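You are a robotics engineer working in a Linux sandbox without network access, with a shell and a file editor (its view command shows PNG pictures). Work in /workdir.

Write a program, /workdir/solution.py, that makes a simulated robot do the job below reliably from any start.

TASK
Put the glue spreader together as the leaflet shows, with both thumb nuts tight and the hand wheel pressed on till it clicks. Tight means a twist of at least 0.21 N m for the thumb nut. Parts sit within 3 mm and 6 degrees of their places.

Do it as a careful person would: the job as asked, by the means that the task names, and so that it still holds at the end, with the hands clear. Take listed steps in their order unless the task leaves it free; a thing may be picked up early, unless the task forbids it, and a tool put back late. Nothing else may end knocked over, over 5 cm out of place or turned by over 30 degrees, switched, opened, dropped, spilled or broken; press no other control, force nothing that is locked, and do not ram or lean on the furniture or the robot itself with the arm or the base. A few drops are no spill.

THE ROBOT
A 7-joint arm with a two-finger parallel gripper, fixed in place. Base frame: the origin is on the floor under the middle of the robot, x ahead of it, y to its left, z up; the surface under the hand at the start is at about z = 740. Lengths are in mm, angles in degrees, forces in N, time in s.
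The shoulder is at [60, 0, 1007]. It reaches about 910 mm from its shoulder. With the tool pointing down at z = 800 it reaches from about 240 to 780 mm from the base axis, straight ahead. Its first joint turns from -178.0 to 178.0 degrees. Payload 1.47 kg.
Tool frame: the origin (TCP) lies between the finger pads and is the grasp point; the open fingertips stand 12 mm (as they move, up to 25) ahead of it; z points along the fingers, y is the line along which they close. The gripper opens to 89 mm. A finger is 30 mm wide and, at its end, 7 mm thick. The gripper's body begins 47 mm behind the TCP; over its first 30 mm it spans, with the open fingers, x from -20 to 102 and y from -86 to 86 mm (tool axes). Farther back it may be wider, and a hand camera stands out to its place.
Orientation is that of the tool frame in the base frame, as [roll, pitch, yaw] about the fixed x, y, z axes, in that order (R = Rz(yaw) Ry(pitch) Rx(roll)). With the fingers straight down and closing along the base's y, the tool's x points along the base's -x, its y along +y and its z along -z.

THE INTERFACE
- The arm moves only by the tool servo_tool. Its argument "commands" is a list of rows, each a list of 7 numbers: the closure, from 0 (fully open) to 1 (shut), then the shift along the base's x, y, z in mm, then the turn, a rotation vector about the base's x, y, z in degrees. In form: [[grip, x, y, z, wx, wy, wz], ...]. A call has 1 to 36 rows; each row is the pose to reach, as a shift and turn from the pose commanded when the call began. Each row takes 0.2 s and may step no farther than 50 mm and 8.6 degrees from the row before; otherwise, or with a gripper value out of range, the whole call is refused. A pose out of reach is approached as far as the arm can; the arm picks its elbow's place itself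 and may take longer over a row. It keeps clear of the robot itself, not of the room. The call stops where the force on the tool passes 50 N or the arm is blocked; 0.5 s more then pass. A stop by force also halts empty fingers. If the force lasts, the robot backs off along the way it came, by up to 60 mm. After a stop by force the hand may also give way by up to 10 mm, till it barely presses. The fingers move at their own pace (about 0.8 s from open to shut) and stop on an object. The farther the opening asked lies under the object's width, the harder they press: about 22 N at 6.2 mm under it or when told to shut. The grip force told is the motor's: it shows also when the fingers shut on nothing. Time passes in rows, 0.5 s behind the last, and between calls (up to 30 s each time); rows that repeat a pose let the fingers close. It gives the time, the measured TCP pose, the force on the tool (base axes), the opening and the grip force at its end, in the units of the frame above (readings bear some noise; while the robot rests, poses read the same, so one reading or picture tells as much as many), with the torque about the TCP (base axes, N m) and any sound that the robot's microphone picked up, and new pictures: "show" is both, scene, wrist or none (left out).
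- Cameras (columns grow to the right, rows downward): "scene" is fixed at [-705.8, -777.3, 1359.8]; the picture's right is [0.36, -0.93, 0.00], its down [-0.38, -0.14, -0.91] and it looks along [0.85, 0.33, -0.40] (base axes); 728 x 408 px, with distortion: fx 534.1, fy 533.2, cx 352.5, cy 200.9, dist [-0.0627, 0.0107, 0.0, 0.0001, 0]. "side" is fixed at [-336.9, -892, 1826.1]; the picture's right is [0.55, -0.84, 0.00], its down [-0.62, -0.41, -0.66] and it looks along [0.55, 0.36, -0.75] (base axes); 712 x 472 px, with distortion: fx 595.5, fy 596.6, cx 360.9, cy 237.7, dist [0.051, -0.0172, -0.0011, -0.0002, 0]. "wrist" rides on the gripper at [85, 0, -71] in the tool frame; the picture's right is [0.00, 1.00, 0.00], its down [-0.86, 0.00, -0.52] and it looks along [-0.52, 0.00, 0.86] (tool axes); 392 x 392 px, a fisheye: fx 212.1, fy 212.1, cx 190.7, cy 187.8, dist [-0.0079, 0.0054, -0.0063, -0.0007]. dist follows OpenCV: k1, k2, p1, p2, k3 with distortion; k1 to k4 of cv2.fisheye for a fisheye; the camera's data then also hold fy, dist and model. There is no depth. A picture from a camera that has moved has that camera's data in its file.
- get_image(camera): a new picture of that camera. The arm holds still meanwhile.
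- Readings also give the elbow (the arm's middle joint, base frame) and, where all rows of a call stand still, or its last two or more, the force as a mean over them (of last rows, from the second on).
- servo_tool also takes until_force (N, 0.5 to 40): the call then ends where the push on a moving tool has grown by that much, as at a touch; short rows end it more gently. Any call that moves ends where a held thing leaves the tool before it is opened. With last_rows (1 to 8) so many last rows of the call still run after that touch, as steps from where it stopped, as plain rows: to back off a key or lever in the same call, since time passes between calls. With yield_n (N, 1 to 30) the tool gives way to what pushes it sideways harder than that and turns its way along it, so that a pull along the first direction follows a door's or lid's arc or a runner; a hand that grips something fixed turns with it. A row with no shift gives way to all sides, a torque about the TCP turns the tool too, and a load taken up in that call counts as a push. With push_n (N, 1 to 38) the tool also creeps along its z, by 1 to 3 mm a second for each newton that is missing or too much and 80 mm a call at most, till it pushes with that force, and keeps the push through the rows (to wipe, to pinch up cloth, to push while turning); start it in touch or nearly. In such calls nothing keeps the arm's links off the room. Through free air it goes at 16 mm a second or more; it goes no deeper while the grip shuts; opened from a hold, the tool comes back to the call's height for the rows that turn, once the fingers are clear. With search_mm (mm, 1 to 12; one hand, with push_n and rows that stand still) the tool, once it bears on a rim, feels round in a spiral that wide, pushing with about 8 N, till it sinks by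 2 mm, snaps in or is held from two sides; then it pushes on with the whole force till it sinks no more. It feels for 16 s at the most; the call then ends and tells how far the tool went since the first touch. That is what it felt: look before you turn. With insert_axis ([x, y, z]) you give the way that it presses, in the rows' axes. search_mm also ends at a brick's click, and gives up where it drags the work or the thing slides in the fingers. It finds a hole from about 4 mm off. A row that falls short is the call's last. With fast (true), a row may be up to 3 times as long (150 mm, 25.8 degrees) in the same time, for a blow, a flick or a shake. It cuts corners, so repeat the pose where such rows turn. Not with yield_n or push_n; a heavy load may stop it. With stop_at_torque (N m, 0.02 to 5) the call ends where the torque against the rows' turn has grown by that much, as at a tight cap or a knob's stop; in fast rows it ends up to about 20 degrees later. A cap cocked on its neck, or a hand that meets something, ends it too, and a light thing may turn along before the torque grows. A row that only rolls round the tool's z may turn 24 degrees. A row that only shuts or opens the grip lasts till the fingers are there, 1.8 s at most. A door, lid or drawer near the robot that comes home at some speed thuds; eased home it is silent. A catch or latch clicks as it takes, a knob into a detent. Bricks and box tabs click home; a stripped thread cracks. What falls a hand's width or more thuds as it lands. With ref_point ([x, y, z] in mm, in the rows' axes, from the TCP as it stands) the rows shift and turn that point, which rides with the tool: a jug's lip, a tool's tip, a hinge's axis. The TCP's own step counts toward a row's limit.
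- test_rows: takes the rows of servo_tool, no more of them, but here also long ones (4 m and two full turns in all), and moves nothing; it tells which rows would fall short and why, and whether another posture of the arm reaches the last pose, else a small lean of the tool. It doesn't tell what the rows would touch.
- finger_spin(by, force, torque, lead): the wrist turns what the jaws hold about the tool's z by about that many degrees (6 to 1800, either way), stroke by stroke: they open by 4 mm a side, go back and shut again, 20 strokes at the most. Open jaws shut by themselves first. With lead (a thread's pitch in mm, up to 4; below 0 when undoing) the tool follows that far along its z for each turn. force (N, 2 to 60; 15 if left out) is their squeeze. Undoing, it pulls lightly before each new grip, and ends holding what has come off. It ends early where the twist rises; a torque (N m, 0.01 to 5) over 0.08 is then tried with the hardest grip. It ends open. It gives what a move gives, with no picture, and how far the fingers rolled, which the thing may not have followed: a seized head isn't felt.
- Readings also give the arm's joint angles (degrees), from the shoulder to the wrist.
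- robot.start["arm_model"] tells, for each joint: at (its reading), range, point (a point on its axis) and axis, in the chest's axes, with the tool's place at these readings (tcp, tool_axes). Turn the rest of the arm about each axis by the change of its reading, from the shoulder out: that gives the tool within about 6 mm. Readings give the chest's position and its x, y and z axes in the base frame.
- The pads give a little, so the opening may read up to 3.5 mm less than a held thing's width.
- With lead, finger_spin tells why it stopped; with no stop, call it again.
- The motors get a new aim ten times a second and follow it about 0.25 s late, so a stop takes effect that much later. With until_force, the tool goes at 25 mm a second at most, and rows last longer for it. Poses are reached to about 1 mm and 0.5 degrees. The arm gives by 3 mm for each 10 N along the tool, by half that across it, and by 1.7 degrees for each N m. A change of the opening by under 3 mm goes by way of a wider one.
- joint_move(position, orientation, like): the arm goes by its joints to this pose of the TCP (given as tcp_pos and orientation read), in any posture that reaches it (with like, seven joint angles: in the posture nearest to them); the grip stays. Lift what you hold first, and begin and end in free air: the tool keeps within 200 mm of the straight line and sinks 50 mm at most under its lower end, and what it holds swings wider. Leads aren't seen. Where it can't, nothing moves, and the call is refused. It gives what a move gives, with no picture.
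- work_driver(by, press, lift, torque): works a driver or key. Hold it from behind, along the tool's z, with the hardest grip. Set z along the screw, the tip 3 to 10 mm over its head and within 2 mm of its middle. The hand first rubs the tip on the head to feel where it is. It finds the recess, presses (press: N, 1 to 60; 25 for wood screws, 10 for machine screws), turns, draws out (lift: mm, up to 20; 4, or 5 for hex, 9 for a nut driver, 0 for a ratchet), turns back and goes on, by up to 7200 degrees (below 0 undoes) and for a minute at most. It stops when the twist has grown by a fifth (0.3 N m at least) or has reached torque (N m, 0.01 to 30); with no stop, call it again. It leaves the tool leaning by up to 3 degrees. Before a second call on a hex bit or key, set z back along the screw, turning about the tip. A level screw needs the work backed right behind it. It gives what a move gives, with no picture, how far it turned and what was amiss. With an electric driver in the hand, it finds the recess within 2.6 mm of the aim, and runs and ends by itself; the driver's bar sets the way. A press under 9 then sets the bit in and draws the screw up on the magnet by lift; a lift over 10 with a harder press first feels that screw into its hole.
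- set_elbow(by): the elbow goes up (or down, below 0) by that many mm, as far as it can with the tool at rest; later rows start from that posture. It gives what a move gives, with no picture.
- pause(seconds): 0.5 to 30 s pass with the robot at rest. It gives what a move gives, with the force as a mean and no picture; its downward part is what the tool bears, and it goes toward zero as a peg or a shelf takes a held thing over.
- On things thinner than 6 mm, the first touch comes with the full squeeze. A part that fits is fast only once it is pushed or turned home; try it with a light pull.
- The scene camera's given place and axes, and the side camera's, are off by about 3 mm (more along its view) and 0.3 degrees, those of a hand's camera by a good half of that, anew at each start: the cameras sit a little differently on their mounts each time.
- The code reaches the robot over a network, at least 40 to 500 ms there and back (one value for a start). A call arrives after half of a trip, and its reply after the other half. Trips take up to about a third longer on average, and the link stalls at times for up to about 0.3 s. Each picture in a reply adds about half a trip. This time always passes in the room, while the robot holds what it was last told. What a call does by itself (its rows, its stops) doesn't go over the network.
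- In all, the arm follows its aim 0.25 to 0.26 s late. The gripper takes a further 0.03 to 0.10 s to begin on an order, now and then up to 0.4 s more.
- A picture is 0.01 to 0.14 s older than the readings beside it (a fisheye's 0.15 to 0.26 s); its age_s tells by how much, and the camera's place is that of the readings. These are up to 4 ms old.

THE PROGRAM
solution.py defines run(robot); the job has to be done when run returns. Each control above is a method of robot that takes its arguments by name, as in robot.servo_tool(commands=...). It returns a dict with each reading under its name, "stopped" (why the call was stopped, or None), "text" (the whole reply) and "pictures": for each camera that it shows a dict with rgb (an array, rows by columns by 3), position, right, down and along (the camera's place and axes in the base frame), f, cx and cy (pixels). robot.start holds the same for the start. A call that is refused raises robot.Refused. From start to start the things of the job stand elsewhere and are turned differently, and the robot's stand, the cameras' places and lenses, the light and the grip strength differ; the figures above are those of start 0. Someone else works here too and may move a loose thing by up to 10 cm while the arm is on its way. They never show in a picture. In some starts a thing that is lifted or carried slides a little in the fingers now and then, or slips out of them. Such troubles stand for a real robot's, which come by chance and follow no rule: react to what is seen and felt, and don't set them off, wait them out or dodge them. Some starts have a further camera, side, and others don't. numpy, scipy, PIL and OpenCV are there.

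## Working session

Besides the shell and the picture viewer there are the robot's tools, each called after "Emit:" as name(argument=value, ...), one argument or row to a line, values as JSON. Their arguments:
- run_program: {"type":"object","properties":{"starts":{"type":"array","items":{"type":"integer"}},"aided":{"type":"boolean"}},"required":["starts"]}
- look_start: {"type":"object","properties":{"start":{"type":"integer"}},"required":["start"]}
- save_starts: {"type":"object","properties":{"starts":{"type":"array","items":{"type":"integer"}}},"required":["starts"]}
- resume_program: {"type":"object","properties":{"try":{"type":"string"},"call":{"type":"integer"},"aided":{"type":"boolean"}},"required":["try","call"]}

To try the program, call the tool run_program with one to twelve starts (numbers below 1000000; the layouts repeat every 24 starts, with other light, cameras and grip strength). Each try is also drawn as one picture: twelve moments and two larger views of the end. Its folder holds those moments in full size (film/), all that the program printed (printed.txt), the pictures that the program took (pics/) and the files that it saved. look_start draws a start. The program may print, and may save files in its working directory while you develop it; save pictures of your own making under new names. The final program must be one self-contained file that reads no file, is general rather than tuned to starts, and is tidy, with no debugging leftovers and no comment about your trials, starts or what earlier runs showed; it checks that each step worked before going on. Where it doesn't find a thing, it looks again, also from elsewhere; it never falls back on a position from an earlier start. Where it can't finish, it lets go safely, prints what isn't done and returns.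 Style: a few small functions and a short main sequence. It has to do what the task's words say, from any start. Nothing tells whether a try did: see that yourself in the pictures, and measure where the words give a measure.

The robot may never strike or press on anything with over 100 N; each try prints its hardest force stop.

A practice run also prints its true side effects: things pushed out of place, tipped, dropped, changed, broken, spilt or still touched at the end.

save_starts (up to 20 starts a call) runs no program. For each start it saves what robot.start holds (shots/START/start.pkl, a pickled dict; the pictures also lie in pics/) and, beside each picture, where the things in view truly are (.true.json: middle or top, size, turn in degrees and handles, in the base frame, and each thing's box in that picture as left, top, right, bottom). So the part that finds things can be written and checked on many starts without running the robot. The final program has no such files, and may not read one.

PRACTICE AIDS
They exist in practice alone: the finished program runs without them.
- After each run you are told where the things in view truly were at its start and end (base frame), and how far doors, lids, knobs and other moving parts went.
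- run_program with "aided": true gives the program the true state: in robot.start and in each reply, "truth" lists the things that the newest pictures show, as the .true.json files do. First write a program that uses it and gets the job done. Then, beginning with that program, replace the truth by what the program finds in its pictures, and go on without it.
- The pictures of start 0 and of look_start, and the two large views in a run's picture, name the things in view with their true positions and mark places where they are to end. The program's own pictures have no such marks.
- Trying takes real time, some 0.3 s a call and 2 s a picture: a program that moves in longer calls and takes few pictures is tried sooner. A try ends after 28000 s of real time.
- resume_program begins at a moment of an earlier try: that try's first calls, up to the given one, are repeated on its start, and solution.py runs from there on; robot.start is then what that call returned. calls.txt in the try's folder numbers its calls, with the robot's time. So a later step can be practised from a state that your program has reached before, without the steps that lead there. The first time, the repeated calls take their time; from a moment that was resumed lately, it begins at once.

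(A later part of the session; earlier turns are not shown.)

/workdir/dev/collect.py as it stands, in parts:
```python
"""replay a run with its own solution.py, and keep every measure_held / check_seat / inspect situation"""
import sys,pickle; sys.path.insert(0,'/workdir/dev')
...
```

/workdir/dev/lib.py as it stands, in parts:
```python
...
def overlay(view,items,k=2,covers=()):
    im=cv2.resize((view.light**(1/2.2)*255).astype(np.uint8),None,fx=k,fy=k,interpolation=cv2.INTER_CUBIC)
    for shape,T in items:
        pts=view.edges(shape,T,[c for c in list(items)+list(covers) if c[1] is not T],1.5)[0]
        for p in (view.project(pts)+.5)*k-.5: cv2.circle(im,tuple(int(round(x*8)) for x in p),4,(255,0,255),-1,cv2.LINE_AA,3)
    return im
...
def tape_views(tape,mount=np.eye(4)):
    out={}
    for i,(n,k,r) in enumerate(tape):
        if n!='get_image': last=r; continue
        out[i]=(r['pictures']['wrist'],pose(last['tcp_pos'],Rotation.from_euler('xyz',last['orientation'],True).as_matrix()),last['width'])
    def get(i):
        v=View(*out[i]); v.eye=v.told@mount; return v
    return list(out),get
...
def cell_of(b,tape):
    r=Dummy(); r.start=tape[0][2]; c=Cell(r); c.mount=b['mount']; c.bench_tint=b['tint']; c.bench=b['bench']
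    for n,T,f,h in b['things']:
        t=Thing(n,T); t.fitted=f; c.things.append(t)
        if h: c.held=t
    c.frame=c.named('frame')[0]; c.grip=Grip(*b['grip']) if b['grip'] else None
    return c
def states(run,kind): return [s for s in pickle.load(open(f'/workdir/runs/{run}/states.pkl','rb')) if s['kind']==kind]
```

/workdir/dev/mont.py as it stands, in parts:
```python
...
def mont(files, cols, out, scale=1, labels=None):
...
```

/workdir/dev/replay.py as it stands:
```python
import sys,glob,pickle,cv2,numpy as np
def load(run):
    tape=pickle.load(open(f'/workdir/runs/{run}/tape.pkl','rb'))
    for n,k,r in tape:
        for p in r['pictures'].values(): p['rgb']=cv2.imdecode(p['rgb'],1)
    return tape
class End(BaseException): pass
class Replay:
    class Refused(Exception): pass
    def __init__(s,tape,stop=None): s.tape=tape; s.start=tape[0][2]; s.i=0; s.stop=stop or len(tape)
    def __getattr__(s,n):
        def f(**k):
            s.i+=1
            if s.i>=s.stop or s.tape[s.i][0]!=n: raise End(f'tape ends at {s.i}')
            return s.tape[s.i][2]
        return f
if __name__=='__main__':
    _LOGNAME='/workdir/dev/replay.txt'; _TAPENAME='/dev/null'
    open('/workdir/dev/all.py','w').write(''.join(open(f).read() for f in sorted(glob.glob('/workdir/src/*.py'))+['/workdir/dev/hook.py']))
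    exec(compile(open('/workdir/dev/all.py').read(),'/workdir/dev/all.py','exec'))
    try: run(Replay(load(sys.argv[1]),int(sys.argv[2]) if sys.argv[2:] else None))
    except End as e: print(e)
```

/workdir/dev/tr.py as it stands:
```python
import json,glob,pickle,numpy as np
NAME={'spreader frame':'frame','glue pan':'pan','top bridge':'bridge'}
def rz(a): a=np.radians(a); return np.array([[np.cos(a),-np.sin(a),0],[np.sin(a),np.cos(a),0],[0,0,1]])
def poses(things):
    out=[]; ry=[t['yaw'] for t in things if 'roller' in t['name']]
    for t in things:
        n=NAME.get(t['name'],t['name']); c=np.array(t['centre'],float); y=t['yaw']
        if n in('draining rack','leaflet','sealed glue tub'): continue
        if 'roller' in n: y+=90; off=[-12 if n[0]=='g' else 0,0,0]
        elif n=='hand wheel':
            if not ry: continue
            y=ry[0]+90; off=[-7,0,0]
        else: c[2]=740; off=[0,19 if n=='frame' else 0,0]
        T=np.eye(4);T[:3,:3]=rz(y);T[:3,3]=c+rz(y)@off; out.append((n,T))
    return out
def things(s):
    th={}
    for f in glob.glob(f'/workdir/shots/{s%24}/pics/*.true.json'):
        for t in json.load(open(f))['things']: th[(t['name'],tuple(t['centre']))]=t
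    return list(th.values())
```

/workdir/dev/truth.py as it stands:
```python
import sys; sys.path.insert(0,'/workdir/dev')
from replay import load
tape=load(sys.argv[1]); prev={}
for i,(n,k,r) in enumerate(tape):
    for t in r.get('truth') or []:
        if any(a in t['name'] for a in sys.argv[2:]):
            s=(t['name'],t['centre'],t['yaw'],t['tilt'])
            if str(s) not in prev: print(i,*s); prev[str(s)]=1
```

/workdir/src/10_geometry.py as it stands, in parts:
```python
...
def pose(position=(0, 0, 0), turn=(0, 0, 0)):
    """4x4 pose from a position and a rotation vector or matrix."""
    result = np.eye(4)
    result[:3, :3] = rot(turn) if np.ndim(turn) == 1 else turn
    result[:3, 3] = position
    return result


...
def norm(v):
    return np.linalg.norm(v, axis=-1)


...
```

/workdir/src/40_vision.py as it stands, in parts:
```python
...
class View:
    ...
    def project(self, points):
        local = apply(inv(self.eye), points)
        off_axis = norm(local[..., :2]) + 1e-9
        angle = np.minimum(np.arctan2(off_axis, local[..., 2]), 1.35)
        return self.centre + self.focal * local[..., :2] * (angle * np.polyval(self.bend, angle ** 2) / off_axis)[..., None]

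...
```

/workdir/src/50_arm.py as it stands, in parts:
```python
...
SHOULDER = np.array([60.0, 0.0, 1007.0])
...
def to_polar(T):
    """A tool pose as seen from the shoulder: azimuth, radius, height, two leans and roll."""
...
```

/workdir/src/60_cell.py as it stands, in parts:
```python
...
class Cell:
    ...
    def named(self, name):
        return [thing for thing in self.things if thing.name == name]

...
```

```bash
cd /workdir && grep -n "do_step hand wheel" runs/022_start52/log.txt; awk '/do_step hand wheel/{f=1} f' runs/022_start52/log.txt | cut -c1-260 | head -150
```

```text
434:>> do_step hand wheel
520:>> do_step hand wheel
>> do_step hand wheel
  plan[fetch] tool [ 2.3   0.   17.46] z [-0.13  0.   -0.99] w 56 c1.0 [-22. 520. 804.   4.  -6. -35.] [  5. 279. 815. -10.   7. 178.]
>> pick hand wheel
   #278 t=1080 servo 12r g0.50 d[-5.2, -252.2, -9.0]  -> [545.5, -198.4, 951.9] F [0.5, -0.4, -0.2] w 44.9
   #279 picture
  refit hand wheel score 0.42 moved [-0.22  0.15  0.  ] 0.2 at [ 541.17 -190.86  786.9 ]
   #280 t=1082 servo 1r g0.24 d[0.0, 0.0, 0.0]  -> [545.6, -198.4, 952.0] F [1.4, -0.5, -0.7] w 68.1 mean force: [-0.06, 0.11, 0.19]
   #281 t=1087 servo 24r g0.24 d[0.1, 0.4, -102.8] {'until_force': 8} -> [545.6, -197.6, 849.2] F [0.5, -0.1, -0.4] w 68.1
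   #282 picture
  refit hand wheel score 0.54 moved [0.54 0.01 0.  ] -0.3 at [ 541.47 -191.3   786.9 ]
   #283 t=1091 servo 12r g0.24 d[-2.9, 4.4, -44.6] {'until_force': 8} -> [542.5, -193.7, 803.9] F [-0.4, -0.6, -0.6] w 68.1
   #284 t=1093 servo 1r g1.00 d[0.0, 0.0, 0.0]  -> [542.7, -193.7, 804.2] F [1.0, -0.9, 1.0] w 56.2 mean force: [0.2, 0.22, 0.21]
   #285 t=1095 servo 9r g1.00 d[14.9, -22.5, 0.0] {'until_force': 20} -> [557.1, -216.1, 804.7] F [-0.3, 0.0, -0.3] w 56.2
>> insert hand wheel
   #286 t=1098 servo 12r g1.00 d[-0.4, -0.2, 166.0]  -> [557.3, -215.4, 971.1] F [-0.2, 0.7, -0.2] w 56.2
   #287 t=1103 servo 21r g1.00 d[-242.5, 238.4, -0.4]  -> [314.2, 22.6, 969.2] F [0.2, 0.6, -0.1] w 56.2
   #288 picture
  held hand wheel match0 0.63 best 0.63(0) shift [-0.12  0.   -0.76] turn [-0.   -0.02  0.  ]
   #289 t=1111 servo 35r g1.00 d[0.1, -0.2, -155.6] {'until_force': 6} -> [314.1, 22.8, 823.4] F [0.4, -0.5, 0.5] w 56.2 out of reach, approached as far as the arm can: row 33 (row 33: the arm would meet the robot's body; short by 5.0 mm and 0.0 degrees)
   #290 t=1114 servo 11r g1.00 d[0.0, 0.0, 145.9]  -> [314.3, 22.3, 970.0] F [0.0, -0.1, -0.1] w 56.2
   #291 t=1115 servo 1r g1.00 d[0.5, -0.4, -0.1]  -> [315.5, 22.4, 969.5] F [-0.3, 0.6, -0.1] w 56.2
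   #292 picture
  held hand wheel match0 0.62 best 0.62(0) shift [-0.03  0.   -0.09] turn [-0.   -0.02  0.  ]
   #293 t=1123 servo 35r g1.00 d[-0.1, -0.0, -155.1] {'until_force': 6} -> [314.3, 22.7, 824.1] F [0.2, 0.6, 0.3] w 56.2 out of reach, approached as far as the arm can: row 33 (row 33: the arm would meet the robot's body; short by 5.0 mm and 0.0 degrees)
   #294 t=1126 servo 11r g1.00 d[0.0, 0.0, 145.1]  -> [314.1, 22.8, 968.2] F [0.1, -0.2, -0.6] w 56.2
   #295 t=1127 servo 1r g1.00 d[0.4, -0.4, 0.1]  -> [314.1, 22.4, 967.7] F [0.7, 1.1, 0.1] w 56.2
   #296 picture
  held hand wheel match0 0.60 best 0.60(0) shift [-0.   -0.    0.11] turn [-0.   -0.02  0.  ]
   #297 t=1134 servo 34r g1.00 d[0.1, 0.0, -154.6] {'until_force': 6} -> [315.0, 22.8, 826.2] F [-0.1, -0.5, 0.0] w 56.2 out of reach, approached as far as the arm can: row 31 (row 31: the arm would meet the robot's body; short by 3.0 mm and 0.0 degrees)
!! TROUBLE the hand wheel does not go in
>> get_clear
   #298 t=1142 servo 32r g1.00 d[0.0, 0.0, 143.1] {'until_force': 20} -> [315.0, 23.0, 970.1] F [0.3, 0.0, -0.2] w 56.2
>> set_down
  plan[set_down] tool [ 2.72 -0.   16.56] z [-0.13  0.   -0.99] w 56 c1.0 [ 33. 473. 785.  -2.  -7.  12.]
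   #299 t=1149 servo 33r g1.00 d[142.2, 234.3, 0.2]  -> [457.9, 257.5, 969.3] F [0.2, -0.1, 0.1] w 56.2
   #300 t=1157 servo 36r g1.00 d[-0.1, -0.1, -168.5] {'until_force': 5} -> [457.9, 257.2, 801.2] F [1.5, 0.0, -0.2] w 56.2
   #301 t=1158 servo 1r g1.00 d[-0.1, -0.0, -1.5] {'until_force': 5} -> [457.8, 257.0, 800.1] F [0.6, -0.1, 0.2] w 56.2
   #302 t=1162 servo 17r g1.00 d[-0.1, 0.0, -18.1] {'until_force': 3} -> [456.8, 257.5, 784.8] F [0.6, -0.3, 0.1] w 56.2 stopped in row 17: TOUCH
>> release
   #303 t=1163 servo 1r g0.28 d[0.0, 0.0, 0.0]  -> [456.8, 257.5, 784.7] F [0.3, 0.1, 0.3] w 63.6 mean force: [-0.27, 0.07, 0.15]
   #304 t=1166 servo 12r g0.28 d[3.7, 4.5, 44.5] {'until_force': 8} -> [461.0, 260.9, 828.5] F [-1.0, 0.1, -0.4] w 63.6
   #305 t=1167 servo 1r g0.28 d[0.0, 0.0, 0.0]  -> [461.0, 261.0, 828.4] F [0.6, -0.6, -0.9] w 63.6 mean force: [-0.29, 0.22, 0.15]
   #306 t=1170 servo 12r g0.28 d[4.2, 3.7, 43.9] {'until_force': 12} -> [465.1, 264.7, 873.2] F [0.3, 0.3, 0.3] w 63.6
   #307 t=1174 servo 19r g0.28 d[0.1, -0.4, 78.7] {'until_force': 12} -> [464.8, 264.3, 951.6] F [-1.0, -0.4, -0.4] w 63.6
   #308 t=1176 servo 5r g0.28 d[-0.3, -0.3, 75.0]  -> [464.4, 264.9, 1025.8] F [-0.3, -0.4, 0.6] w 63.6
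   #309 t=1178 joint   -> [419.7, 235.0, 1030.2] F [0.0, 0.5, 0.3] w 63.6 [26, -26, 6, 138, 4, 45, -3]
   #310 t=1179 servo 1r g0.00 d[0.0, 0.0, 0.0]  -> [419.8, 235.0, 1030.2] F [0.4, 0.1, -0.1] w 88.8 mean force: [0.12, -0.11, -0.28]
>> survey
   #311 t=1182 servo 14r g0.00 d[37.5, -399.1, -10.1]  -> [457.4, -164.5, 1020.5] F [0.2, 0.1, -0.4] w 88.8
   #312 picture
   #313 t=1185 servo 7r g0.00 d[120.2, -49.5, -0.1]  -> [578.3, -212.7, 1021.1] F [-0.3, 0.4, -0.7] w 88.8
   #314 picture
   #315 t=1188 servo 11r g0.00 d[37.4, 287.3, -0.2]  -> [614.5, 72.1, 1018.6] F [0.4, 0.4, 0.5] w 88.8
   #316 picture
   #317 t=1191 servo 7r g0.00 d[-128.8, -16.9, 0.2]  -> [486.5, 57.2, 1021.1] F [0.5, 0.9, -0.4] w 88.8
   #318 picture
   #319 t=1193 servo 9r g0.00 d[-85.5, 205.5, -0.2]  -> [399.4, 262.4, 1019.2] F [-0.3, -0.3, -1.1] w 88.8
   #320 picture
   #321 t=1196 servo 7r g0.00 d[103.2, 79.2, 0.1]  -> [503.3, 341.9, 1018.7] F [-0.4, -0.1, 0.1] w 88.8
   #322 picture
   #323 t=1205 servo 18r g0.00 d[-44.5, -265.0, -69.8]  -> [458.9, 76.8, 949.6] F [-0.4, -0.2, 0.3] w 88.8
   #324 picture
   #325 t=1209 servo 15r g0.00 d[0.1, -0.0, 0.1]  -> [459.6, 77.4, 949.3] F [0.1, 0.7, 0.4] w 88.8
   #326 picture
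   #327 t=1213 servo 16r g0.00 d[-0.0, -0.1, 0.1]  -> [459.6, 75.9, 950.6] F [0.2, 0.0, 0.7] w 88.8
   #328 picture
   #329 t=1217 servo 15r g0.00 d[-0.0, 0.1, -0.1]  -> [459.8, 76.2, 950.1] F [-0.7, -0.2, -0.2] w 88.8
   #330 picture
  refit hand wheel score 0.22 moved [-1.8  11.43  0.  ] -0.5 at [445.87 262.03 768.  ]
  mount [13.68 -4.03 -1.57] [-1.45 -2.15 -0.16]
   frame  [459.4  57.6 818.5] 2.7 tilt 0
   leaflet  [933.   16.9 877.5] -89.8 tilt 0
   rack  [ 478.8 -241.1  770.9] -56.6 tilt 0
   hand wheel  [450.7 266.8 768. ] 44.5 tilt 0
   pan FITTED [458.5  76.6 768. ] -177.3 tilt 0
   brass bearing FITTED [548.7  80.9 789. ] -177.3 tilt 0
   brass bearing FITTED [368.3  72.3 789. ] 2.7 tilt 0
   grooved roller FITTED [470.4  77.2 798. ] 2.7 tilt 0
   tall bearing FITTED [548.7  80.9 823. ] -177.3 tilt 0
   tall bearing FITTED [368.3  72.3 823. ] -177.3 tilt 0
   rubber roller FITTED [458.5  76.6 848. ] -177.3 tilt 180
   bridge FITTED [458.5  76.6 870.5] -177.3 tilt 0
   thumb nut FITTED [547.5 105.9 894. ] 2.7 tilt 0
   thumb nut FITTED [369.5  47.3 894. ] 2.7 tilt 0
<< survey 10.4s
>> make_room
>> do_step hand wheel
  plan[fetch] tool [ 2.3   0.   17.46] z [-0.13  0.   -0.99] w 56 c1.0 [ 34. 469. 785.  -1.  -7.  10.] [  9. 529. 815.  11.  -6.  -5.]
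>> pick hand wheel
   #331 t=1234 servo 25r g0.00 d[-7.6, 191.3, 1.7]  -> [451.8, 268.7, 953.0] F [0.0, -0.1, -0.2] w 88.8
   #332 picture
  refit hand wheel score 0.36 moved [-0.09 -4.61 -0.  ] -1.5 at [449.04 258.68 768.  ]
   #333 t=1236 servo 1r g0.24 d[0.0, 0.0, 0.0]  -> [451.9, 267.4, 952.5] F [0.1, 0.1, -0.5] w 67.7 mean force: [0.24, 0.12, 0.24]
   #334 t=1242 servo 28r g0.24 d[3.3, -3.6, -121.9] {'until_force': 8} -> [454.8, 264.9, 830.2] F [-0.2, 0.5, 0.3] w 67.7
   #335 picture
  refit hand wheel score 0.24 moved [ 4.07 -2.41 -0.  ] 4.2 at [453.66 259.69 768.  ]
   #336 t=1246 servo 12r g0.24 d[0.2, -3.0, -44.6] {'until_force': 8} -> [456.0, 260.6, 785.9] F [0.5, -0.1, 0.7] w 67.7
   #337 t=1248 servo 1r g1.00 d[0.0, 0.0, 0.0]  -> [456.4, 260.8, 786.3] F [-0.1, -1.1, 0.5] w 51.7 mean force: [-0.21, -0.08, 0.3]
   #338 t=1250 servo 9r g1.00 d[0.0, 0.0, 25.0] {'until_force': 20} -> [455.3, 261.2, 810.0] F [0.7, 0.4, -1.2] w 51.7
>> insert hand wheel
   #339 t=1253 servo 12r g1.00 d[-0.2, 0.0, 160.8]  -> [454.4, 262.0, 971.9] F [-0.2, -0.4, 0.4] w 51.7
   #340 t=1257 servo 15r g1.00 d[151.0, -180.8, -0.4]  -> [605.9, 80.6, 970.9] F [1.1, -0.2, 0.2] w 51.7
   #341 picture
  held hand wheel match0 0.17 best 0.17(0) shift [0. 0. 0.] turn [0. 0. 0.]
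!! TROUBLE the hand wheel has shifted in the fingers
>> get_clear
   #342 t=1258 servo 1r g1.00 d[-0.2, 0.1, 0.1] {'until_force': 20} -> [605.9, 81.0, 970.8] F [0.1, 1.4, -0.2] w 51.7
>> set_down
  plan[set_down] tool [ 2.68  0.   18.3 ] z [-0.13  0.   -0.99] w 56 c1.0 [ 52. 466. 786.   1.  -7.  -7.]
   #343 t=1264 servo 23r g1.00 d[-258.8, 286.5, 0.3]  -> [346.9, 366.6, 970.6] F [0.6, 0.1, -0.1] w 51.7
   #344 t=1272 servo 36r g1.00 d[0.0, 0.1, -168.4] {'until_force': 5} -> [348.4, 368.0, 802.5] F [0.5, 0.1, -1.1] w 51.7
   #345 t=1273 servo 1r g1.00 d[-0.2, -0.1, -1.4] {'until_force': 5} -> [347.4, 367.2, 801.7] F [-0.2, 0.0, -0.5] w 51.7
   #346 t=1277 servo 17r g1.00 d[-0.0, -0.0, -18.1] {'until_force': 3} -> [347.1, 367.0, 786.0] F [-0.2, -0.2, 0.6] w 51.7 stopped in row 16: TOUCH
>> release
   #347 t=1278 servo 1r g0.28 d[0.0, 0.0, 0.0]  -> [347.1, 367.0, 786.0] F [0.4, -0.8, -0.6] w 63.4 mean force: [0.15, 0.05, -0.03]
   #348 t=1281 servo 12r g0.28 d[4.2, 4.0, 44.6] {'until_force': 8} -> [351.1, 371.7, 830.0] F [0.1, 0.9, -0.2] w 63.4
   #349 t=1282 servo 1r g0.28 d[0.0, 0.0, 0.0]  -> [351.2, 371.4, 830.0] F [0.2, 0.0, 0.5] w 63.4 mean force: [-0.07, -0.04, 0.08]
   #350 t=1285 servo 12r g0.28 d[4.1, 4.3, 44.2] {'until_force': 12} -> [356.0, 376.2, 875.1] F [-0.1, 0.5, -0.1] w 63.4
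   #351 t=1289 servo 19r g0.28 d[0.5, 0.6, 77.1] {'until_force': 12} -> [355.4, 375.2, 952.3] F [0.9, 0.1, 0.0] w 63.4
   #352 t=1291 servo 5r g0.28 d[-0.5, -0.9, 74.9]  -> [354.7, 375.4, 1026.5] F [0.4, -0.5, 0.0] w 63.4
   #353 t=1293 joint   -> [326.0, 338.1, 1030.7] F [1.1, -0.1, 1.3] w 63.4 [58, -26, -5, 139, -4, 45, 3]
   #354 t=1294 servo 1r g0.00 d[0.0, 0.0, 0.0]  -> [325.9, 337.9, 1029.8] F [0.6, -0.2, 1.1] w 89.0 mean force: [0.05, 0.0, -0.07]
>> survey
   #355 t=1298 servo 16r g0.00 d[149.1, -450.0, -10.1]  -> [475.9, -111.9, 1019.5] F [-0.6, 0.9, -0.5] w 89.0
   #356 picture
   #357 t=1300 servo 7r g0.00 d[125.4, -33.9, 0.1]  -> [600.7, -146.8, 1019.4] F [-0.4, -0.7, -0.2] w 89.0
   #358 picture
   #359 t=1304 servo 11r g0.00 d[0.6, 290.0, 0.1]  -> [600.7, 144.0, 1018.5] F [-0.5, -0.2, 0.5] w 89.0
   #360 picture
   #361 t=1306 servo 7r g0.00 d[-125.6, -33.4, 0.2]  -> [473.8, 111.1, 1019.9] F [-0.3, 0.1, -0.2] w 89.0
   #362 picture
   #363 t=1309 servo 9r g0.00 d[-110.6, 192.9, 0.0]  -> [364.3, 303.0, 1021.9] F [0.2, 0.1, 0.2] w 89.0
   #364 picture
   #365 t=1312 servo 7r g0.00 d[92.2, 91.8, -0.3]  -> [457.0, 396.3, 1019.6] F [0.1, 0.1, 0.5] w 89.0
   #366 picture
!! TROUBLE the frame is not to be seen
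>> get_clear
   #367 t=1314 servo 1r g0.00 d[0.0, 0.0, 0.0]  -> [457.0, 396.1, 1019.4] F [-0.5, 0.3, -0.1] w 89.0 mean force: [0.32, 0.23, -0.17]
   #368 t=1316 servo 5r g0.00 d[-42.9, -42.3, 9.2]  -> [414.1, 352.7, 1029.5] F [0.5, -0.2, -0.4] w 89.0
   #369 t=1318 joint   -> [364.7, 303.6, 1030.3] F [-0.8, 0.8, -0.3] w 89.0 [36, -26, 8, 139, 5, 45, -4]
   #370 t=1318 servo 1r g0.00 d[0.0, 0.0, 0.0]  -> [364.7, 303.7, 1029.9] F [-0.5, 0.4, -0.4] w 89.0 mean force: [-0.1, -0.03, -0.37]
>> survey
   #371 t=1322 servo 15r g0.00 d[110.6, -415.8, -10.0]  -> [474.0, -112.8, 1019.0] F [-0.6, 0.8, 0.4] w 89.0
   #372 picture
   #373 t=1325 servo 7r g0.00 d[125.7, -33.8, 0.1]  -> [601.7, -146.4, 1020.5] F [0.1, 0.4, 0.7] w 89.0
   #374 picture
   #375 t=1328 servo 11r g0.00 d[0.4, 289.9, -0.1]  -> [601.2, 144.2, 1021.2] F [1.1, -0.6, -0.4] w 89.0
   #376 picture
   #377 t=1330 servo 7r g0.00 d[-125.6, -33.4, -0.2]  -> [474.8, 110.4, 1019.9] F [0.2, 0.0, -0.2] w 89.0
   #378 picture
```

```bash
cd /workdir && grep -h "TROUBLE" runs/01[5-9]*/log.txt runs/02*/log.txt | cut -c1-90 | sort | uniq -c | sort -rn; grep -l "hand wheel slipped" runs/*/log.txt; grep -l ">> park hand wheel" runs/*/log.txt; python dev/truth.py 022_start52 wheel | head -30; python dev/truth.py 022_start69 wheel | head -30; cat /tmp/collect.txt
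```

```text
      4 !! TROUBLE the thumb nut slipped out of the fingers
      4 !! TROUBLE the pan slipped out of the fingers
      4 !! TROUBLE the frame is not to be seen
      4 !! TROUBLE the bridge slipped out of the fingers
      4 !! TROUBLE the brass bearing slipped out of the fingers
      3 !! TROUBLE the tall bearing slipped out of the fingers
      3 !! TROUBLE the fingers did not close on the pan
      2 !! TROUBLE the hand wheel is not where it was
      2 !! TROUBLE the hand wheel has shifted in the fingers
      2 !! TROUBLE the hand wheel does not go in
      2 !! TROUBLE the brass bearing is not where it was
      2 !! TROUBLE something is in the way
      1 !! TROUBLE there is no good grip for the brass bearing
      1 !! TROUBLE the pan is not where it was
      1 !! TROUBLE the pan does not go in
      1 !! TROUBLE the fingers did not get hold of the brass bearing
      1 !! TROUBLE the bridge does not go in
      1 !! TROUBLE the brass bearing does not go in
      1 !! TROUBLE the arm was stopped: stopped in row 1: the held thing left the tool; the comman
runs/018_start45/log.txt
runs/019_start40/log.txt
runs/019_start45/log.txt
runs/022_start69/log.txt
0 hand wheel [545.0, -196.0, 787.0] 141.0 90
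125 hand wheel [545.0, -196.0, 787.0] 142.0 90
126 hand wheel [545.0, -196.0, 787.0] 150.0 90
186 hand wheel [545.0, -196.0, 787.0] -156.0 90
284 hand wheel [544.0, -196.0, 787.0] -147.0 90
285 hand wheel [559.0, -218.0, 788.0] -147.0 90
286 hand wheel [559.0, -218.0, 954.0] -146.0 90
287 hand wheel [311.0, 19.0, 953.0] -88.0 90
289 hand wheel [311.0, 20.0, 807.0] -88.0 90
291 hand wheel [313.0, 19.0, 953.0] -89.0 90
294 hand wheel [311.0, 20.0, 952.0] -88.0 90
295 hand wheel [311.0, 19.0, 951.0] -88.0 90
297 hand wheel [312.0, 20.0, 810.0] -86.0 90
298 hand wheel [312.0, 20.0, 953.0] -86.0 90
299 hand wheel [460.0, 259.0, 953.0] -45.0 90
300 hand wheel [460.0, 259.0, 784.0] -44.0 90
301 hand wheel [460.0, 259.0, 783.0] -44.0 90
302 hand wheel [459.0, 260.0, 768.0] -44.0 90
303 hand wheel [455.0, 264.0, 767.0] -45.0 90
304 hand wheel [452.0, 266.0, 766.0] -46.0 90
337 hand wheel [458.0, 262.0, 766.0] -43.0 90
338 hand wheel [457.0, 263.0, 790.0] -43.0 90
339 hand wheel [456.0, 263.0, 952.0] -43.0 90
340 hand wheel [608.0, 84.0, 951.0] -86.0 90
342 hand wheel [608.0, 85.0, 951.0] -86.0 90
343 hand wheel [348.0, 368.0, 950.0] -45.0 90
344 hand wheel [349.0, 369.0, 782.0] -45.0 90
345 hand wheel [349.0, 369.0, 781.0] -45.0 90
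346 hand wheel [348.0, 368.0, 766.0] -45.0 90
347 hand wheel [348.0, 369.0, 766.0] -45.0 90
0 hand wheel [590.0, -656.0, 787.0] 85.0 90
129 hand wheel [590.0, -656.0, 787.0] 92.0 90
197 hand wheel [590.0, -656.0, 787.0] 153.0 90
291 hand wheel [591.0, -657.0, 787.0] -11.0 90
292 hand wheel [580.0, -682.0, 786.0] -5.0 90
293 hand wheel [575.0, -677.0, 952.0] -7.0 90
294 hand wheel [449.0, -513.0, 953.0] -5.0 90
295 hand wheel [330.0, -410.0, 952.0] 72.0 90
296 hand wheel [330.0, -410.0, 784.0] 74.0 90
297 hand wheel [330.0, -410.0, 783.0] 74.0 90
298 hand wheel [330.0, -410.0, 768.0] 73.0 90
299 hand wheel [326.0, -414.0, 767.0] 45.0 90
300 hand wheel [321.0, -418.0, 766.0] 42.0 90
334 hand wheel [320.0, -419.0, 766.0] 42.0 90
335 hand wheel [322.0, -419.0, 791.0] 42.0 90
336 hand wheel [322.0, -419.0, 952.0] 42.0 90
337 hand wheel [412.0, -266.0, 944.0] -103.0 96
339 hand wheel [412.0, -265.0, 790.0] -103.0 96
341 hand wheel [411.0, -265.0, 790.0] -103.0 96
342 hand wheel [415.0, -268.0, 790.0] -103.0 96
343 hand wheel [415.0, -267.0, 789.0] -104.0 96
344 hand wheel [413.0, -266.0, 790.0] -103.0 96
345 hand wheel [416.0, -267.0, 790.0] -103.0 96
346 hand wheel [416.0, -267.0, 789.0] -104.0 96
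347 hand wheel [414.0, -266.0, 790.0] -103.0 96
348 hand wheel [415.0, -267.0, 790.0] -103.0 96
350 hand wheel [414.0, -266.0, 789.0] -103.0 97
351 hand wheel [416.0, -266.0, 789.0] -104.0 96
352 hand wheel [416.0, -267.0, 789.0] -103.0 96
353 hand wheel [414.0, -265.0, 791.0] -103.0 97
Setback: the hand wheel does not go in.
Setback: the hand wheel has shifted in the fingers.
Setback: the frame is not to be seen.
Setback: the frame is not to be seen.
Setback: the frame is not to be seen.
Setback: the frame is not to be seen.
Not done: hand wheel.
022_start52 418 419 79
```

```bash
cd /workdir && export OMP_NUM_THREADS=1 OPENBLAS_NUM_THREADS=1; cat dev/mont.py; cat > /tmp/w1.py <<'E'
exec(open('/workdir/dev/lib.py').read())
ims=[]
for run,idx in (('022_start52',(279,282,288,332,335,341)),):
    tape=load(run); ids,get=tape_views(tape)
    for i in idx:
        v=get(i); t=[t for n,k,r in tape[:i+1] for t in r.get('truth') or [] if 'wheel' in t['name']][-1]
        c=v.project(np.array(t['centre'])).astype(int)
        im=(v.light**(1/2.8)*255).astype(np.uint8); im=np.pad(im,((70,70),(70,70),(0,0)))
        ims.append(cv2.resize(im[c[1]:c[1]+140,c[0]:c[0]+140],None,fx=3,fy=3,interpolation=cv2.INTER_CUBIC))
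print(t)
cv2.imwrite('/tmp/a.png',np.vstack([np.hstack(ims[:3]),np.hstack(ims[3:])])[...,::-1])
E
python /tmp/w1.py
```

```text
import sys, numpy as np
from PIL import Image, ImageDraw
def mont(files, cols, out, scale=1, labels=None):
    ims=[Image.open(f).convert('RGB') if isinstance(f,str) else Image.fromarray(f) for f in files]
    ims=[i.resize((int(i.width*scale),int(i.height*scale)),Image.LANCZOS) for i in ims]
    w=max(i.width for i in ims);h=max(i.height for i in ims)
    rows=(len(ims)+cols-1)//cols
    M=Image.new('RGB',(w*cols,h*rows))
    for k,i in enumerate(ims):
        M.paste(i,((k%cols)*w,(k//cols)*h))
        ImageDraw.Draw(M).text(((k%cols)*w+3,(k//cols)*h+3),str(labels[k] if labels else k),fill=(255,255,0))
    M.save(out)
if __name__=='__main__':
    mont(sys.argv[4:],int(sys.argv[2]),sys.argv[1],float(sys.argv[3]),labels=[f.split('/')[-1] for f in sys.argv[4:]])
{'name': 'hand wheel', 'centre': [608.0, 84.0, 951.0], 'size': [56.0, 56.0, 34.0], 'yaw': -86.0, 'tilt': 90, 'foot_top_z': [918.0, 984.0]}
```

View /tmp/a.png

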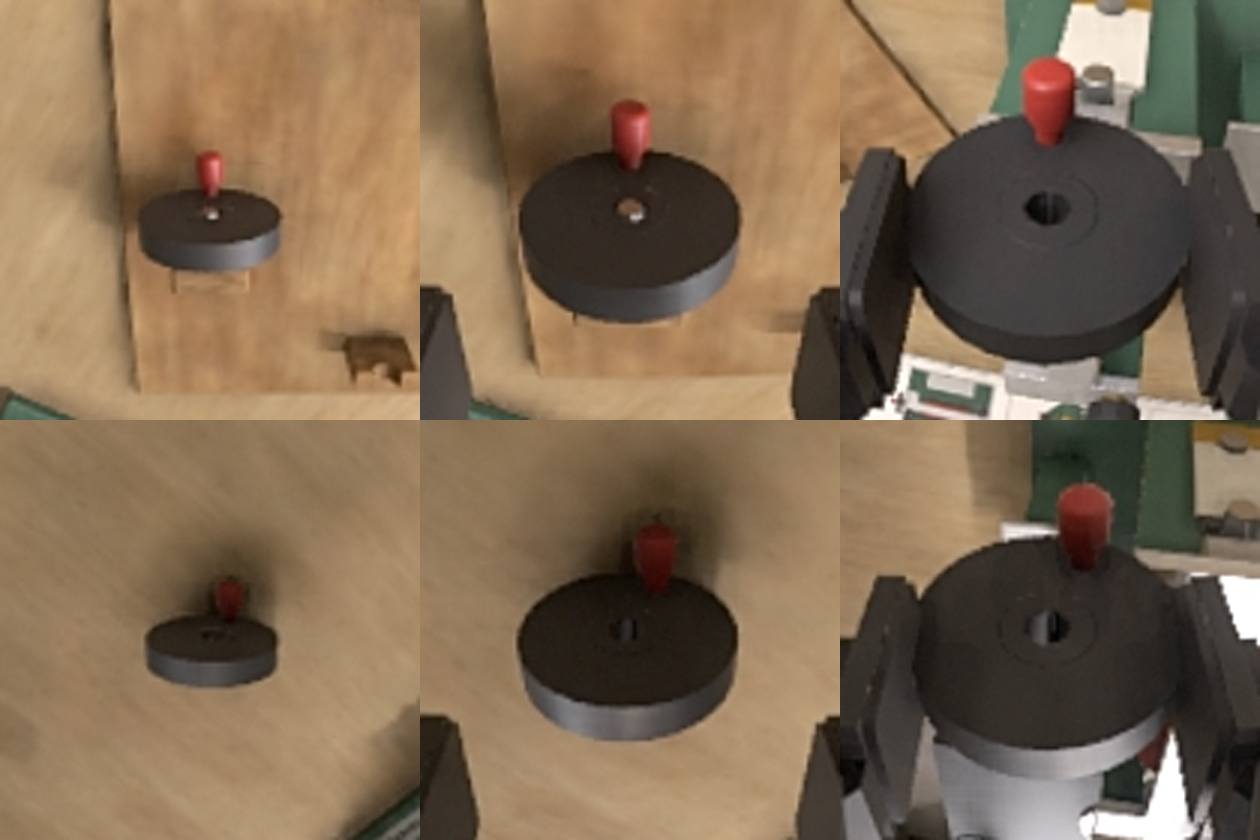

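```bash
cd /workdir && awk '/do_step hand wheel/{f=1} f' runs/022_start69/log.txt | grep -v "picture" | grep -v "1r g\|5r g\|'until_force': 5}" | cut -c1-200 | head -90; python dev/truth.py 022_start69 wheel | tail -22
```

```text
>> do_step hand wheel
  no plan[fetch]
>> park hand wheel
  plan[park] tool [-6.74 -8.14 14.09] z [ 0.38  0.46 -0.8 ] w 56 c1.0 [-51. 830. 801.  -8.  36. -68.] [-58. 479. 782.  33.  17.   7.]
>> pick hand wheel
   #284 t=1096 servo 16r g0.50 d[-139.0, -163.7, -3.7]  -> [463.6, -484.4, 958.8] F [0.3, -0.8, 0.1] w 44.6
   #285 t=1099 servo 8r g0.50 d[111.1, -133.1, -0.0]  -> [574.4, -616.0, 958.9] F [0.7, -0.4, 0.2] w 44.6
  refit hand wheel score 0.31 moved [ 0.4   0.64 -0.  ] -0.1 at [ 592.57 -650.78  786.9 ]
   #288 t=1108 servo 28r g0.24 d[0.6, -0.9, -121.7] {'until_force': 8} -> [575.8, -617.9, 837.0] F [0.0, -0.2, -0.2] w 67.9
  refit hand wheel score 0.47 moved [-0.07  0.5   0.  ] -0.1 at [ 593.06 -650.91  786.9 ]
   #290 t=1112 servo 13r g0.24 d[12.9, -24.0, -36.0] {'until_force': 8} -> [588.6, -641.1, 801.2] F [0.5, 1.1, -0.1] w 67.9
   #292 t=1117 servo 9r g1.00 d[-10.4, -24.9, -0.0] {'until_force': 20} -> [578.2, -666.5, 800.8] F [0.6, -0.5, 0.7] w 53.1
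>> set_down
   #293 t=1121 servo 12r g1.00 d[-4.1, 5.5, 166.4]  -> [573.1, -661.1, 966.9] F [-0.1, 0.8, -0.1] w 53.1
   #294 t=1124 servo 14r g1.00 d[-127.0, 163.6, 0.1]  -> [446.7, -497.3, 967.7] F [-0.3, 0.3, -0.5] w 53.1
   #295 t=1128 servo 13r g1.00 d[-132.5, 91.3, -0.0]  -> [314.0, -406.2, 967.3] F [0.0, -0.8, -0.3] w 53.1
   #298 t=1141 servo 17r g1.00 d[-0.0, 0.1, -18.1] {'until_force': 3} -> [314.3, -406.2, 782.7] F [-0.7, 0.5, -0.8] w 53.1 stopped in row 16: TOUCH
>> release
   #300 t=1146 servo 12r g0.28 d[-26.8, -2.8, 36.0] {'until_force': 8} -> [287.6, -409.6, 818.2] F [-0.6, -0.2, -1.5] w 64.2
  plan[fetch] tool [ 2.3   0.   17.46] z [-0.13  0.   -0.99] w 56 c1.0 [-57. 487. 785.  -2.  -7.  12.] [ -36.  462.  815.   -8.    9. -168.]
>> pick hand wheel
   #301 t=1150 servo 7r g0.28 d[0.1, -0.6, 140.1]  -> [287.6, -409.5, 959.5] F [-0.5, -0.5, -0.3] w 64.2
   #302 t=1153 servo 9r g0.28 d[43.4, -1.4, -7.1]  -> [331.6, -411.1, 952.0] F [0.1, 0.1, -0.2] w 64.2
  refit hand wheel score 0.07 moved [ 0.06 -6.34 -0.  ] 3.4 at [ 320.79 -409.75  768.  ]
!! TROUBLE the hand wheel is not where it was
>> get_clear
   #306 t=1159 joint   -> [296.7, -358.8, 1030.1] F [0.0, -0.7, -0.1] w 64.2 [-59, -26, 2, 139, 2, 45, -2]
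>> survey
   #310 t=1165 servo 7r g0.00 d[65.5, -112.4, -0.0]  -> [341.1, -484.4, 1019.7] F [-0.3, -0.1, -0.9] w 88.6
   #314 t=1172 servo 7r g0.00 d[-112.9, 64.4, 0.1]  -> [433.8, -213.1, 1020.0] F [-0.3, -0.7, 0.5] w 88.6
   #316 t=1176 servo 9r g0.00 d[56.7, 215.1, 0.0]  -> [489.8, 1.8, 1019.7] F [0.8, -0.1, 0.3] w 88.6
   #318 t=1179 servo 7r g0.00 d[130.0, 0.4, 0.0]  -> [619.7, 2.1, 1020.3] F [0.9, 0.2, 0.0] w 88.6
   #320 t=1187 servo 17r g0.00 d[-73.3, -327.3, -70.0]  -> [545.8, -325.2, 948.8] F [-0.1, -0.1, 0.1] w 88.6
  refit hand wheel score 0.19 moved [ -0.32 -12.19  -0.  ] -2.9 at [ 316.38 -413.62  768.  ]
  mount [ 1.83  0.58 -2.12] [ 0.06 -0.03 -0.04]
   frame  [ 554.3 -308.   818.5] 155.4 tilt 0
   leaflet  [ 842.2 -273.6  877.5] -88.6 tilt 0
   rack  [ 516.3 -626.4  770.9] -113.1 tilt 0
   hand wheel  [ 320.9 -418.6  768. ] -47.9 tilt 0
   pan FITTED [ 546.4 -325.3  768. ] -24.6 tilt 0
   brass bearing FITTED [ 464.3 -287.7  789. ] -24.6 tilt 0
   brass bearing FITTED [ 628.5 -362.9  789. ] 155.4 tilt 0
   grooved roller FITTED [ 535.4 -320.3  798. ] 155.4 tilt 0
   tall bearing FITTED [ 464.3 -287.7  823. ] 155.4 tilt 0
   tall bearing FITTED [ 628.5 -362.9  823. ] 155.4 tilt 0
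   rubber roller FITTED [ 546.4 -325.3  848. ] -24.6 tilt 180
   bridge FITTED [ 546.4 -325.3  870.5] 155.4 tilt 0
   thumb nut FITTED [ 453.8 -310.5  894. ] 155.4 tilt 0
   thumb nut FITTED [ 638.9 -340.2  894. ] 155.4 tilt 0
<< survey 9.0s
>> make_room
<< make_room 10.1s
>> do_step hand wheel
  plan[fetch] tool [ 2.3   0.   17.46] z [-0.13  0.   -0.99] w 56 c1.0 [-58. 489. 785.  -1.  -7.  10.] [ -36.  462.  815.   -8.    9. -168.]
>> pick hand wheel
   #328 t=1223 servo 19r g0.00 d[-224.9, -94.5, 1.7]  -> [322.0, -420.1, 951.8] F [0.5, 0.6, 1.2] w 88.6
  refit hand wheel score 0.19 moved [ 0.81 -0.28 -0.  ] -0.3 at [ 316.71 -414.41  768.  ]
   #331 t=1231 servo 28r g0.24 d[0.3, -0.7, -121.7] {'until_force': 8} -> [322.3, -421.0, 830.3] F [-0.3, 0.1, -0.7] w 68.1
  refit hand wheel score 0.26 moved [ 1.01  0.34 -0.  ] -1.2 at [ 317.63 -414.94  768.  ]
   #333 t=1236 servo 12r g0.24 d[-3.0, 3.9, -44.6] {'until_force': 8} -> [318.4, -416.7, 785.6] F [0.0, -0.4, 0.4] w 68.1
   #335 t=1240 servo 9r g1.00 d[0.0, 0.0, 25.0] {'until_force': 20} -> [319.6, -417.2, 810.6] F [-0.5, -0.4, 0.4] w 51.7
>> insert hand wheel
   #336 t=1244 servo 12r g1.00 d[0.6, -0.4, 160.4]  -> [319.9, -416.7, 971.5] F [0.2, -0.2, -0.7] w 51.7
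   #337 t=1249 servo 24r g1.00 d[94.4, 155.8, -0.4]  -> [413.9, -261.6, 970.9] F [0.3, -0.4, -0.1] w 51.7
  held hand wheel match0 0.31 best 0.31(0) shift [0.09 0.   0.84] turn [ 0.   -0.02 -0.  ]
   #339 t=1258 servo 34r g1.00 d[0.1, 0.2, -154.2] {'until_force': 6} -> [413.8, -260.9, 816.7] F [0.7, 0.0, -1.1] w 51.7 [-139, -17, 108, 142, 17, 25, 160]
>> feel_in 12 5
  held hand wheel match0 0.28 best 0.28(0) shift [-0.05 -0.   -0.29] turn [ 0.   -0.01 -0.  ]
>> feel_in 12 12
  held hand wheel match0 0.28 best 0.28(0) shift [-0.03 -0.   -0.12] turn [-0.   -0.02  0.  ]
>> feel_in 12 20
!! TROUBLE the hand wheel does not go in
>> get_clear
   #474 t=1519 servo 34r g1.00 d[0.8, -0.3, 153.3] {'until_force': 20} -> [416.4, -262.1, 971.7] F [-0.4, 0.5, -1.2] w 51.7
>> set_down
  plan[set_down] tool [ 2.01 -0.   18.44] z [-0.13  0.   -0.99] w 56 c1.0 [ -9. 461. 786.  -1.  -7.   9.]
   #478 t=1539 servo 17r g1.00 d[-0.1, -0.1, -18.1] {'until_force': 3} -> [515.1, -70.4, 792.6] F [0.5, 0.3, 0.7] w 51.7 stopped in row 10: TOUCH
>> release
   #480 t=1543 servo 12r g0.28 d[5.8, -0.5, 44.6] {'until_force': 8} -> [521.3, -70.4, 836.8] F [0.1, 0.4, 0.9] w 63.8
   #482 t=1548 servo 12r g0.28 d[6.1, 0.1, 44.2] {'until_force': 12} -> [527.0, -70.6, 881.5] F [-0.1, -0.8, 0.3] w 63.8
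   #483 t=1552 servo 18r g0.28 d[-0.2, -0.1, 70.4] {'until_force': 12} -> [527.1, -70.3, 952.6] F [-0.3, 0.1, -0.6] w 63.8
   #485 t=1557 joint   -> [485.5, -63.5, 1029.7] F [1.0, -0.8, -1.2] w 63.8 [-1, -26, -7, 139, -5, 45, 4]
>> survey
   #487 t=1562 servo 13r g0.00 d[-208.9, -307.7, -9.9]  -> [275.8, -371.5, 1019.9] F [-0.3, 0.2, 0.2] w 88.6
   #489 t=1565 servo 7r g0.00 d[65.5, -112.3, 0.0]  -> [341.8, -483.4, 1020.0] F [-0.8, -1.1, 0.5] w 88.6
   #493 t=1572 servo 7r g0.00 d[-113.0, 64.6, -0.1]  -> [432.1, -213.2, 1019.3] F [0.2, 0.4, 0.0] w 88.6
   #495 t=1576 servo 9r g0.00 d[56.9, 215.2, 0.1]  -> [489.9, 2.3, 1020.6] F [0.1, 0.0, 0.2] w 88.6
   #497 t=1579 servo 7r g0.00 d[130.0, 0.4, -0.1]  -> [619.5, 2.0, 1020.3] F [0.1, -0.1, 0.4] w 88.6
   #499 t=1587 servo 17r g0.00 d[-73.3, -327.6, -70.0]  -> [546.2, -325.8, 948.9] F [-1.0, 0.3, -0.5] w 88.6
  refit hand wheel score 0.28 moved [-6.7  -0.61 -0.  ] 0.2 at [506.55 -70.61 768.  ]
469 hand wheel [416.0, -265.0, 787.0] -104.0 96
470 hand wheel [415.0, -266.0, 791.0] -103.0 97
471 hand wheel [415.0, -267.0, 791.0] -104.0 96
472 hand wheel [416.0, -267.0, 791.0] -104.0 96
473 hand wheel [414.0, -266.0, 792.0] -103.0 97
474 hand wheel [414.0, -266.0, 945.0] -103.0 96
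475 hand wheel [516.0, -70.0, 944.0] 105.0 96
476 hand wheel [516.0, -69.0, 776.0] 105.0 96
477 hand wheel [516.0, -69.0, 775.0] 105.0 96
478 hand wheel [516.0, -70.0, 766.0] 105.0 97
479 hand wheel [513.0, -70.0, 766.0] 89.0 90
480 hand wheel [513.0, -70.0, 766.0] 90.0 90
514 hand wheel [512.0, -70.0, 791.0] 90.0 90
515 hand wheel [513.0, -70.0, 951.0] 90.0 90
516 hand wheel [411.0, -263.0, 952.0] -113.0 90
518 hand wheel [410.0, -263.0, 797.0] -114.0 90
521 hand wheel [417.0, -267.0, 797.0] -114.0 90
522 hand wheel [418.0, -267.0, 797.0] -114.0 90
523 hand wheel [414.0, -265.0, 797.0] -114.0 90
524 hand wheel [416.0, -267.0, 797.0] -114.0 90
526 hand wheel [414.0, -265.0, 796.0] -114.0 90
527 hand wheel [430.0, -273.0, 798.0] -114.0 90
```

```bash
cd /workdir && export OMP_NUM_THREADS=1 OPENBLAS_NUM_THREADS=1; cat /tmp/collect.txt | tail -5; ls runs/022*/states.pkl; cat > /tmp/w2.py <<'E'
exec(open('/workdir/dev/lib.py').read())
ims=[]
run='022_start69'; tape=load(run)
for s in [s for k in ('measure','measure_held') for s in states(run,k) if s['before']['i']>300][:8]:
    b=s['after']; c=cell_of(b,tape); ids,get=tape_views(tape,b['mount']); v=get(max(i for i in ids if i<=b['i']))
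    w=c.named('hand wheel')[0]
    im=overlay(v,[(w.shape,w.pose)],3); p=(v.project(w.middle)*3).astype(int); im=np.pad(im,((210,210),(210,210),(0,0)))
    im=im[p[1]+40:p[1]+380,p[0]+40:p[0]+380].copy(); cv2.putText(im,str(b['i']),(5,20),0,.6,(255,255,0)); ims.append(im)
mont(ims,4,'/tmp/a.png')
E
python /tmp/w2.py
```

```text
022_start52 418 419 79
Setback: the hand wheel is not where it was.
Setback: the hand wheel does not go in.
The glue spreader is put together.
022_start69 535 536 86
runs/022_start52/states.pkl
runs/022_start69/states.pkl
```

View /tmp/a.png

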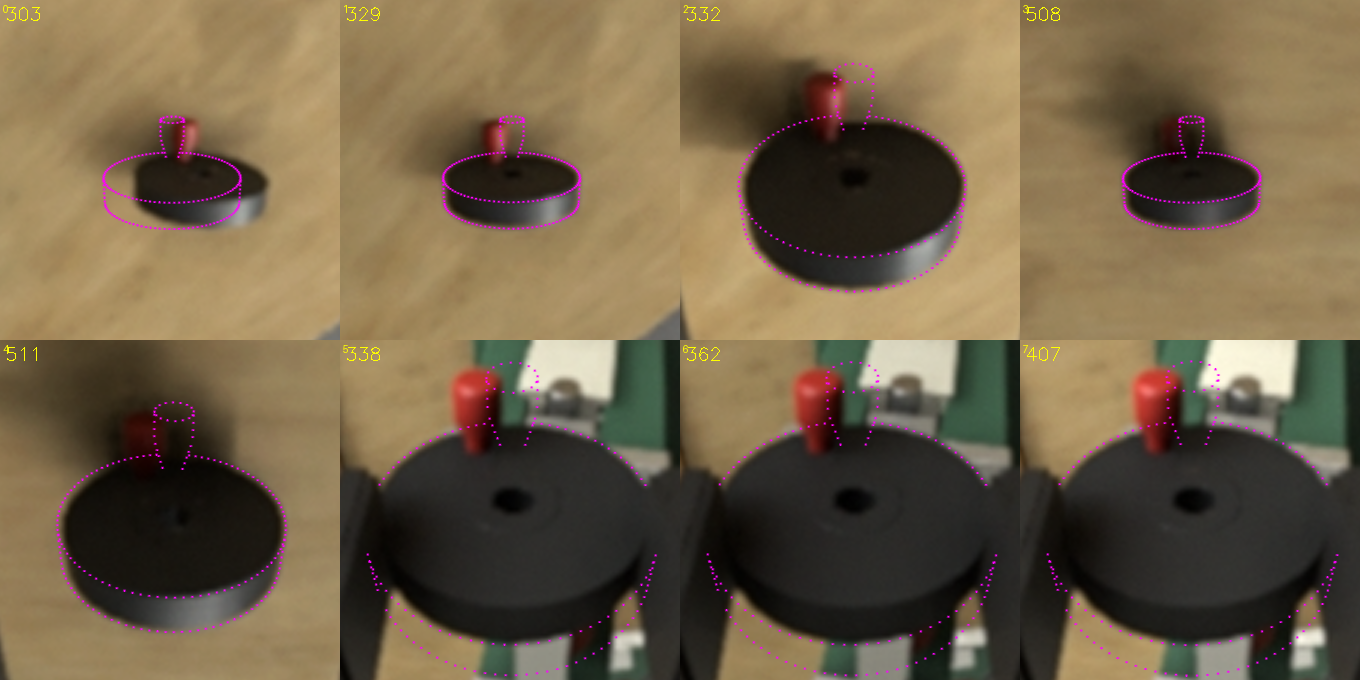

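```bash
cd /workdir && export OMP_NUM_THREADS=1 OPENBLAS_NUM_THREADS=1; cat > /tmp/near.py <<'E'
exec(open('/workdir/dev/lib.py').read())
rows=[]
for d in sorted(glob.glob('runs/01[6-9]_*')+glob.glob('runs/02[0-2]_*')):
    if not os.path.exists(d+'/tape.pkl'): continue
    tape=pickle.load(open(d+'/tape.pkl','rb')); best=None
    for i,(n,k,r) in enumerate(tape):
        if 'tcp_pos' not in r or n=='get_image': continue
        T=pose(r['tcp_pos'],Rotation.from_euler('xyz',r['orientation'],True).as_matrix())
        fl=T[:3,3]-247*T[:3,2]-SHOULDER
        rec=(round(norm(fl[:2])),round(fl[2]),to_polar(T).round().astype(int).tolist(),np.round(r['joint angles']).astype(int).tolist(),'BODY' if "meet the robot" in r['text'] else '',d[5:],i)
        if rec[4]: print(*rec)
        elif best is None or rec[0]<best[0]: best=rec
    rows.append(best)
for r in sorted(rows)[:16]: print(*r)
print(tape[0][2]['arm_model'])
E
python /tmp/near.py
```

```text
218 175 [7, 200, 968, -29, 5, -179] [129, 114, -129, 157, 41, 104, 134] BODY 019_start28 319
230 58 [5, 255, 823, -10, 7, 178] [-17, -40, 41, 175, 24, 35, 175] BODY 022_start52 289
230 58 [5, 255, 824, -10, 7, 177] [-18, -40, 42, 174, 25, 36, 175] BODY 022_start52 293
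229 60 [5, 256, 826, -10, 7, 178] [-19, -42, 43, 174, 26, 36, 174] BODY 022_start52 297
199 43 [1, 262, 813, -5, 15, 0] [43, -50, -57, 176, -73, 45, 51]  019_start44 314
201 67 [-8, 412, 951, -7, 60, -7] [141, 21, -142, 176, 6, -37, 12]  018_start45 811
210 19 [8, 190, 813, -30, 5, 177] [16, -40, 28, 180, -15, 49, -137]  019_start28 365
229 202 [5, 255, 968, -10, 7, 178] [-18, -58, 27, 158, 14, 68, 171]  022_start52 295
230 123 [49, 378, 969, -23, 44, 136] [37, -42, 17, 167, -53, 17, -84]  022_start59 415
231 125 [57, 379, 970, -23, 44, 135] [42, -43, 21, 168, -47, 16, -88]  019_start32 274
248 36 [24, 249, 796, 0, 0, 17] [26, -24, -3, 173, -2, 31, -16]  017_start33 56
260 124 [-45, 412, 970, -23, 44, 136] [-8, -34, -28, 157, -84, 41, -65]  018_start35 87
266 5 [37, 414, 851, 24, 43, -63] [-53, 23, 60, 162, -57, -29, 85]  018_start28 109
277 185 [28, 320, 954, -10, 11, -44] [13, -40, 20, 155, 3, 52, 44]  019_start31 400
278 172 [26, 323, 941, -10, 11, -41] [36, -36, -3, 156, -17, 51, 58]  022_start55 596
290 -59 [62, 472, 798, -15, 50, -17] [28, 13, 36, 146, -144, 35, 154]  018_start36 90
295 185 [15, 348, 954, -8, 13, -32] [-6, -36, 25, 153, 8, 48, 28]  019_start46 48
310 190 [-48, 309, 950, 0, 0, -60] [81, 44, -137, 146, 30, 71, 33]  019_start40 59
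310 214 [-49, 311, 974, 0, 0, -60] [-2, -42, -38, 144, -26, 73, 84]  022_start64 68
315 83 [14, 315, 843, 0, 0, -85] [18, -18, -4, 158, -2, 40, 86]  019_start41 136
{'at': [-53.31, 2.33, -1.26, 100.82, 0.05, 76.84, 125.42], 'range': [[-175.0, 175.0], [-116.0, 118.0], [-175.0, 175.0], [-3.0, 181.0], [-175.0, 175.0], [-95.0, 178.0], [-175.0, 175.0]], 'point': [[60.0, 0.0, 0.0], [60.0, 0.0, 0.0], [67.1, -9.6, 292.8], [97.5, -52.3, 290.6], [301.1, -338.4, 288.2], [301.1, -338.4, 288.2], [345.2, -400.4, 191.2]], 'axis': [[0.0, 0.0, 1.0], [0.8018, 0.5976, 0.0], [0.0243, -0.0326, 0.9992], [0.8148, 0.5798, -0.0009], [0.5644, -0.7935, -0.2275], [0.8149, 0.5796, 0.0], [0.0, -0.0001, -1.0]], 'slides': [False, False, False, False, False, False, False], 'tcp': [345.2, -400.4, 41.4], 'tool_axes': [[-1.0, 0.0, 0.0], [0.0, 1.0, -0.0001], [0.0, -0.0001, -1.0]]}
```

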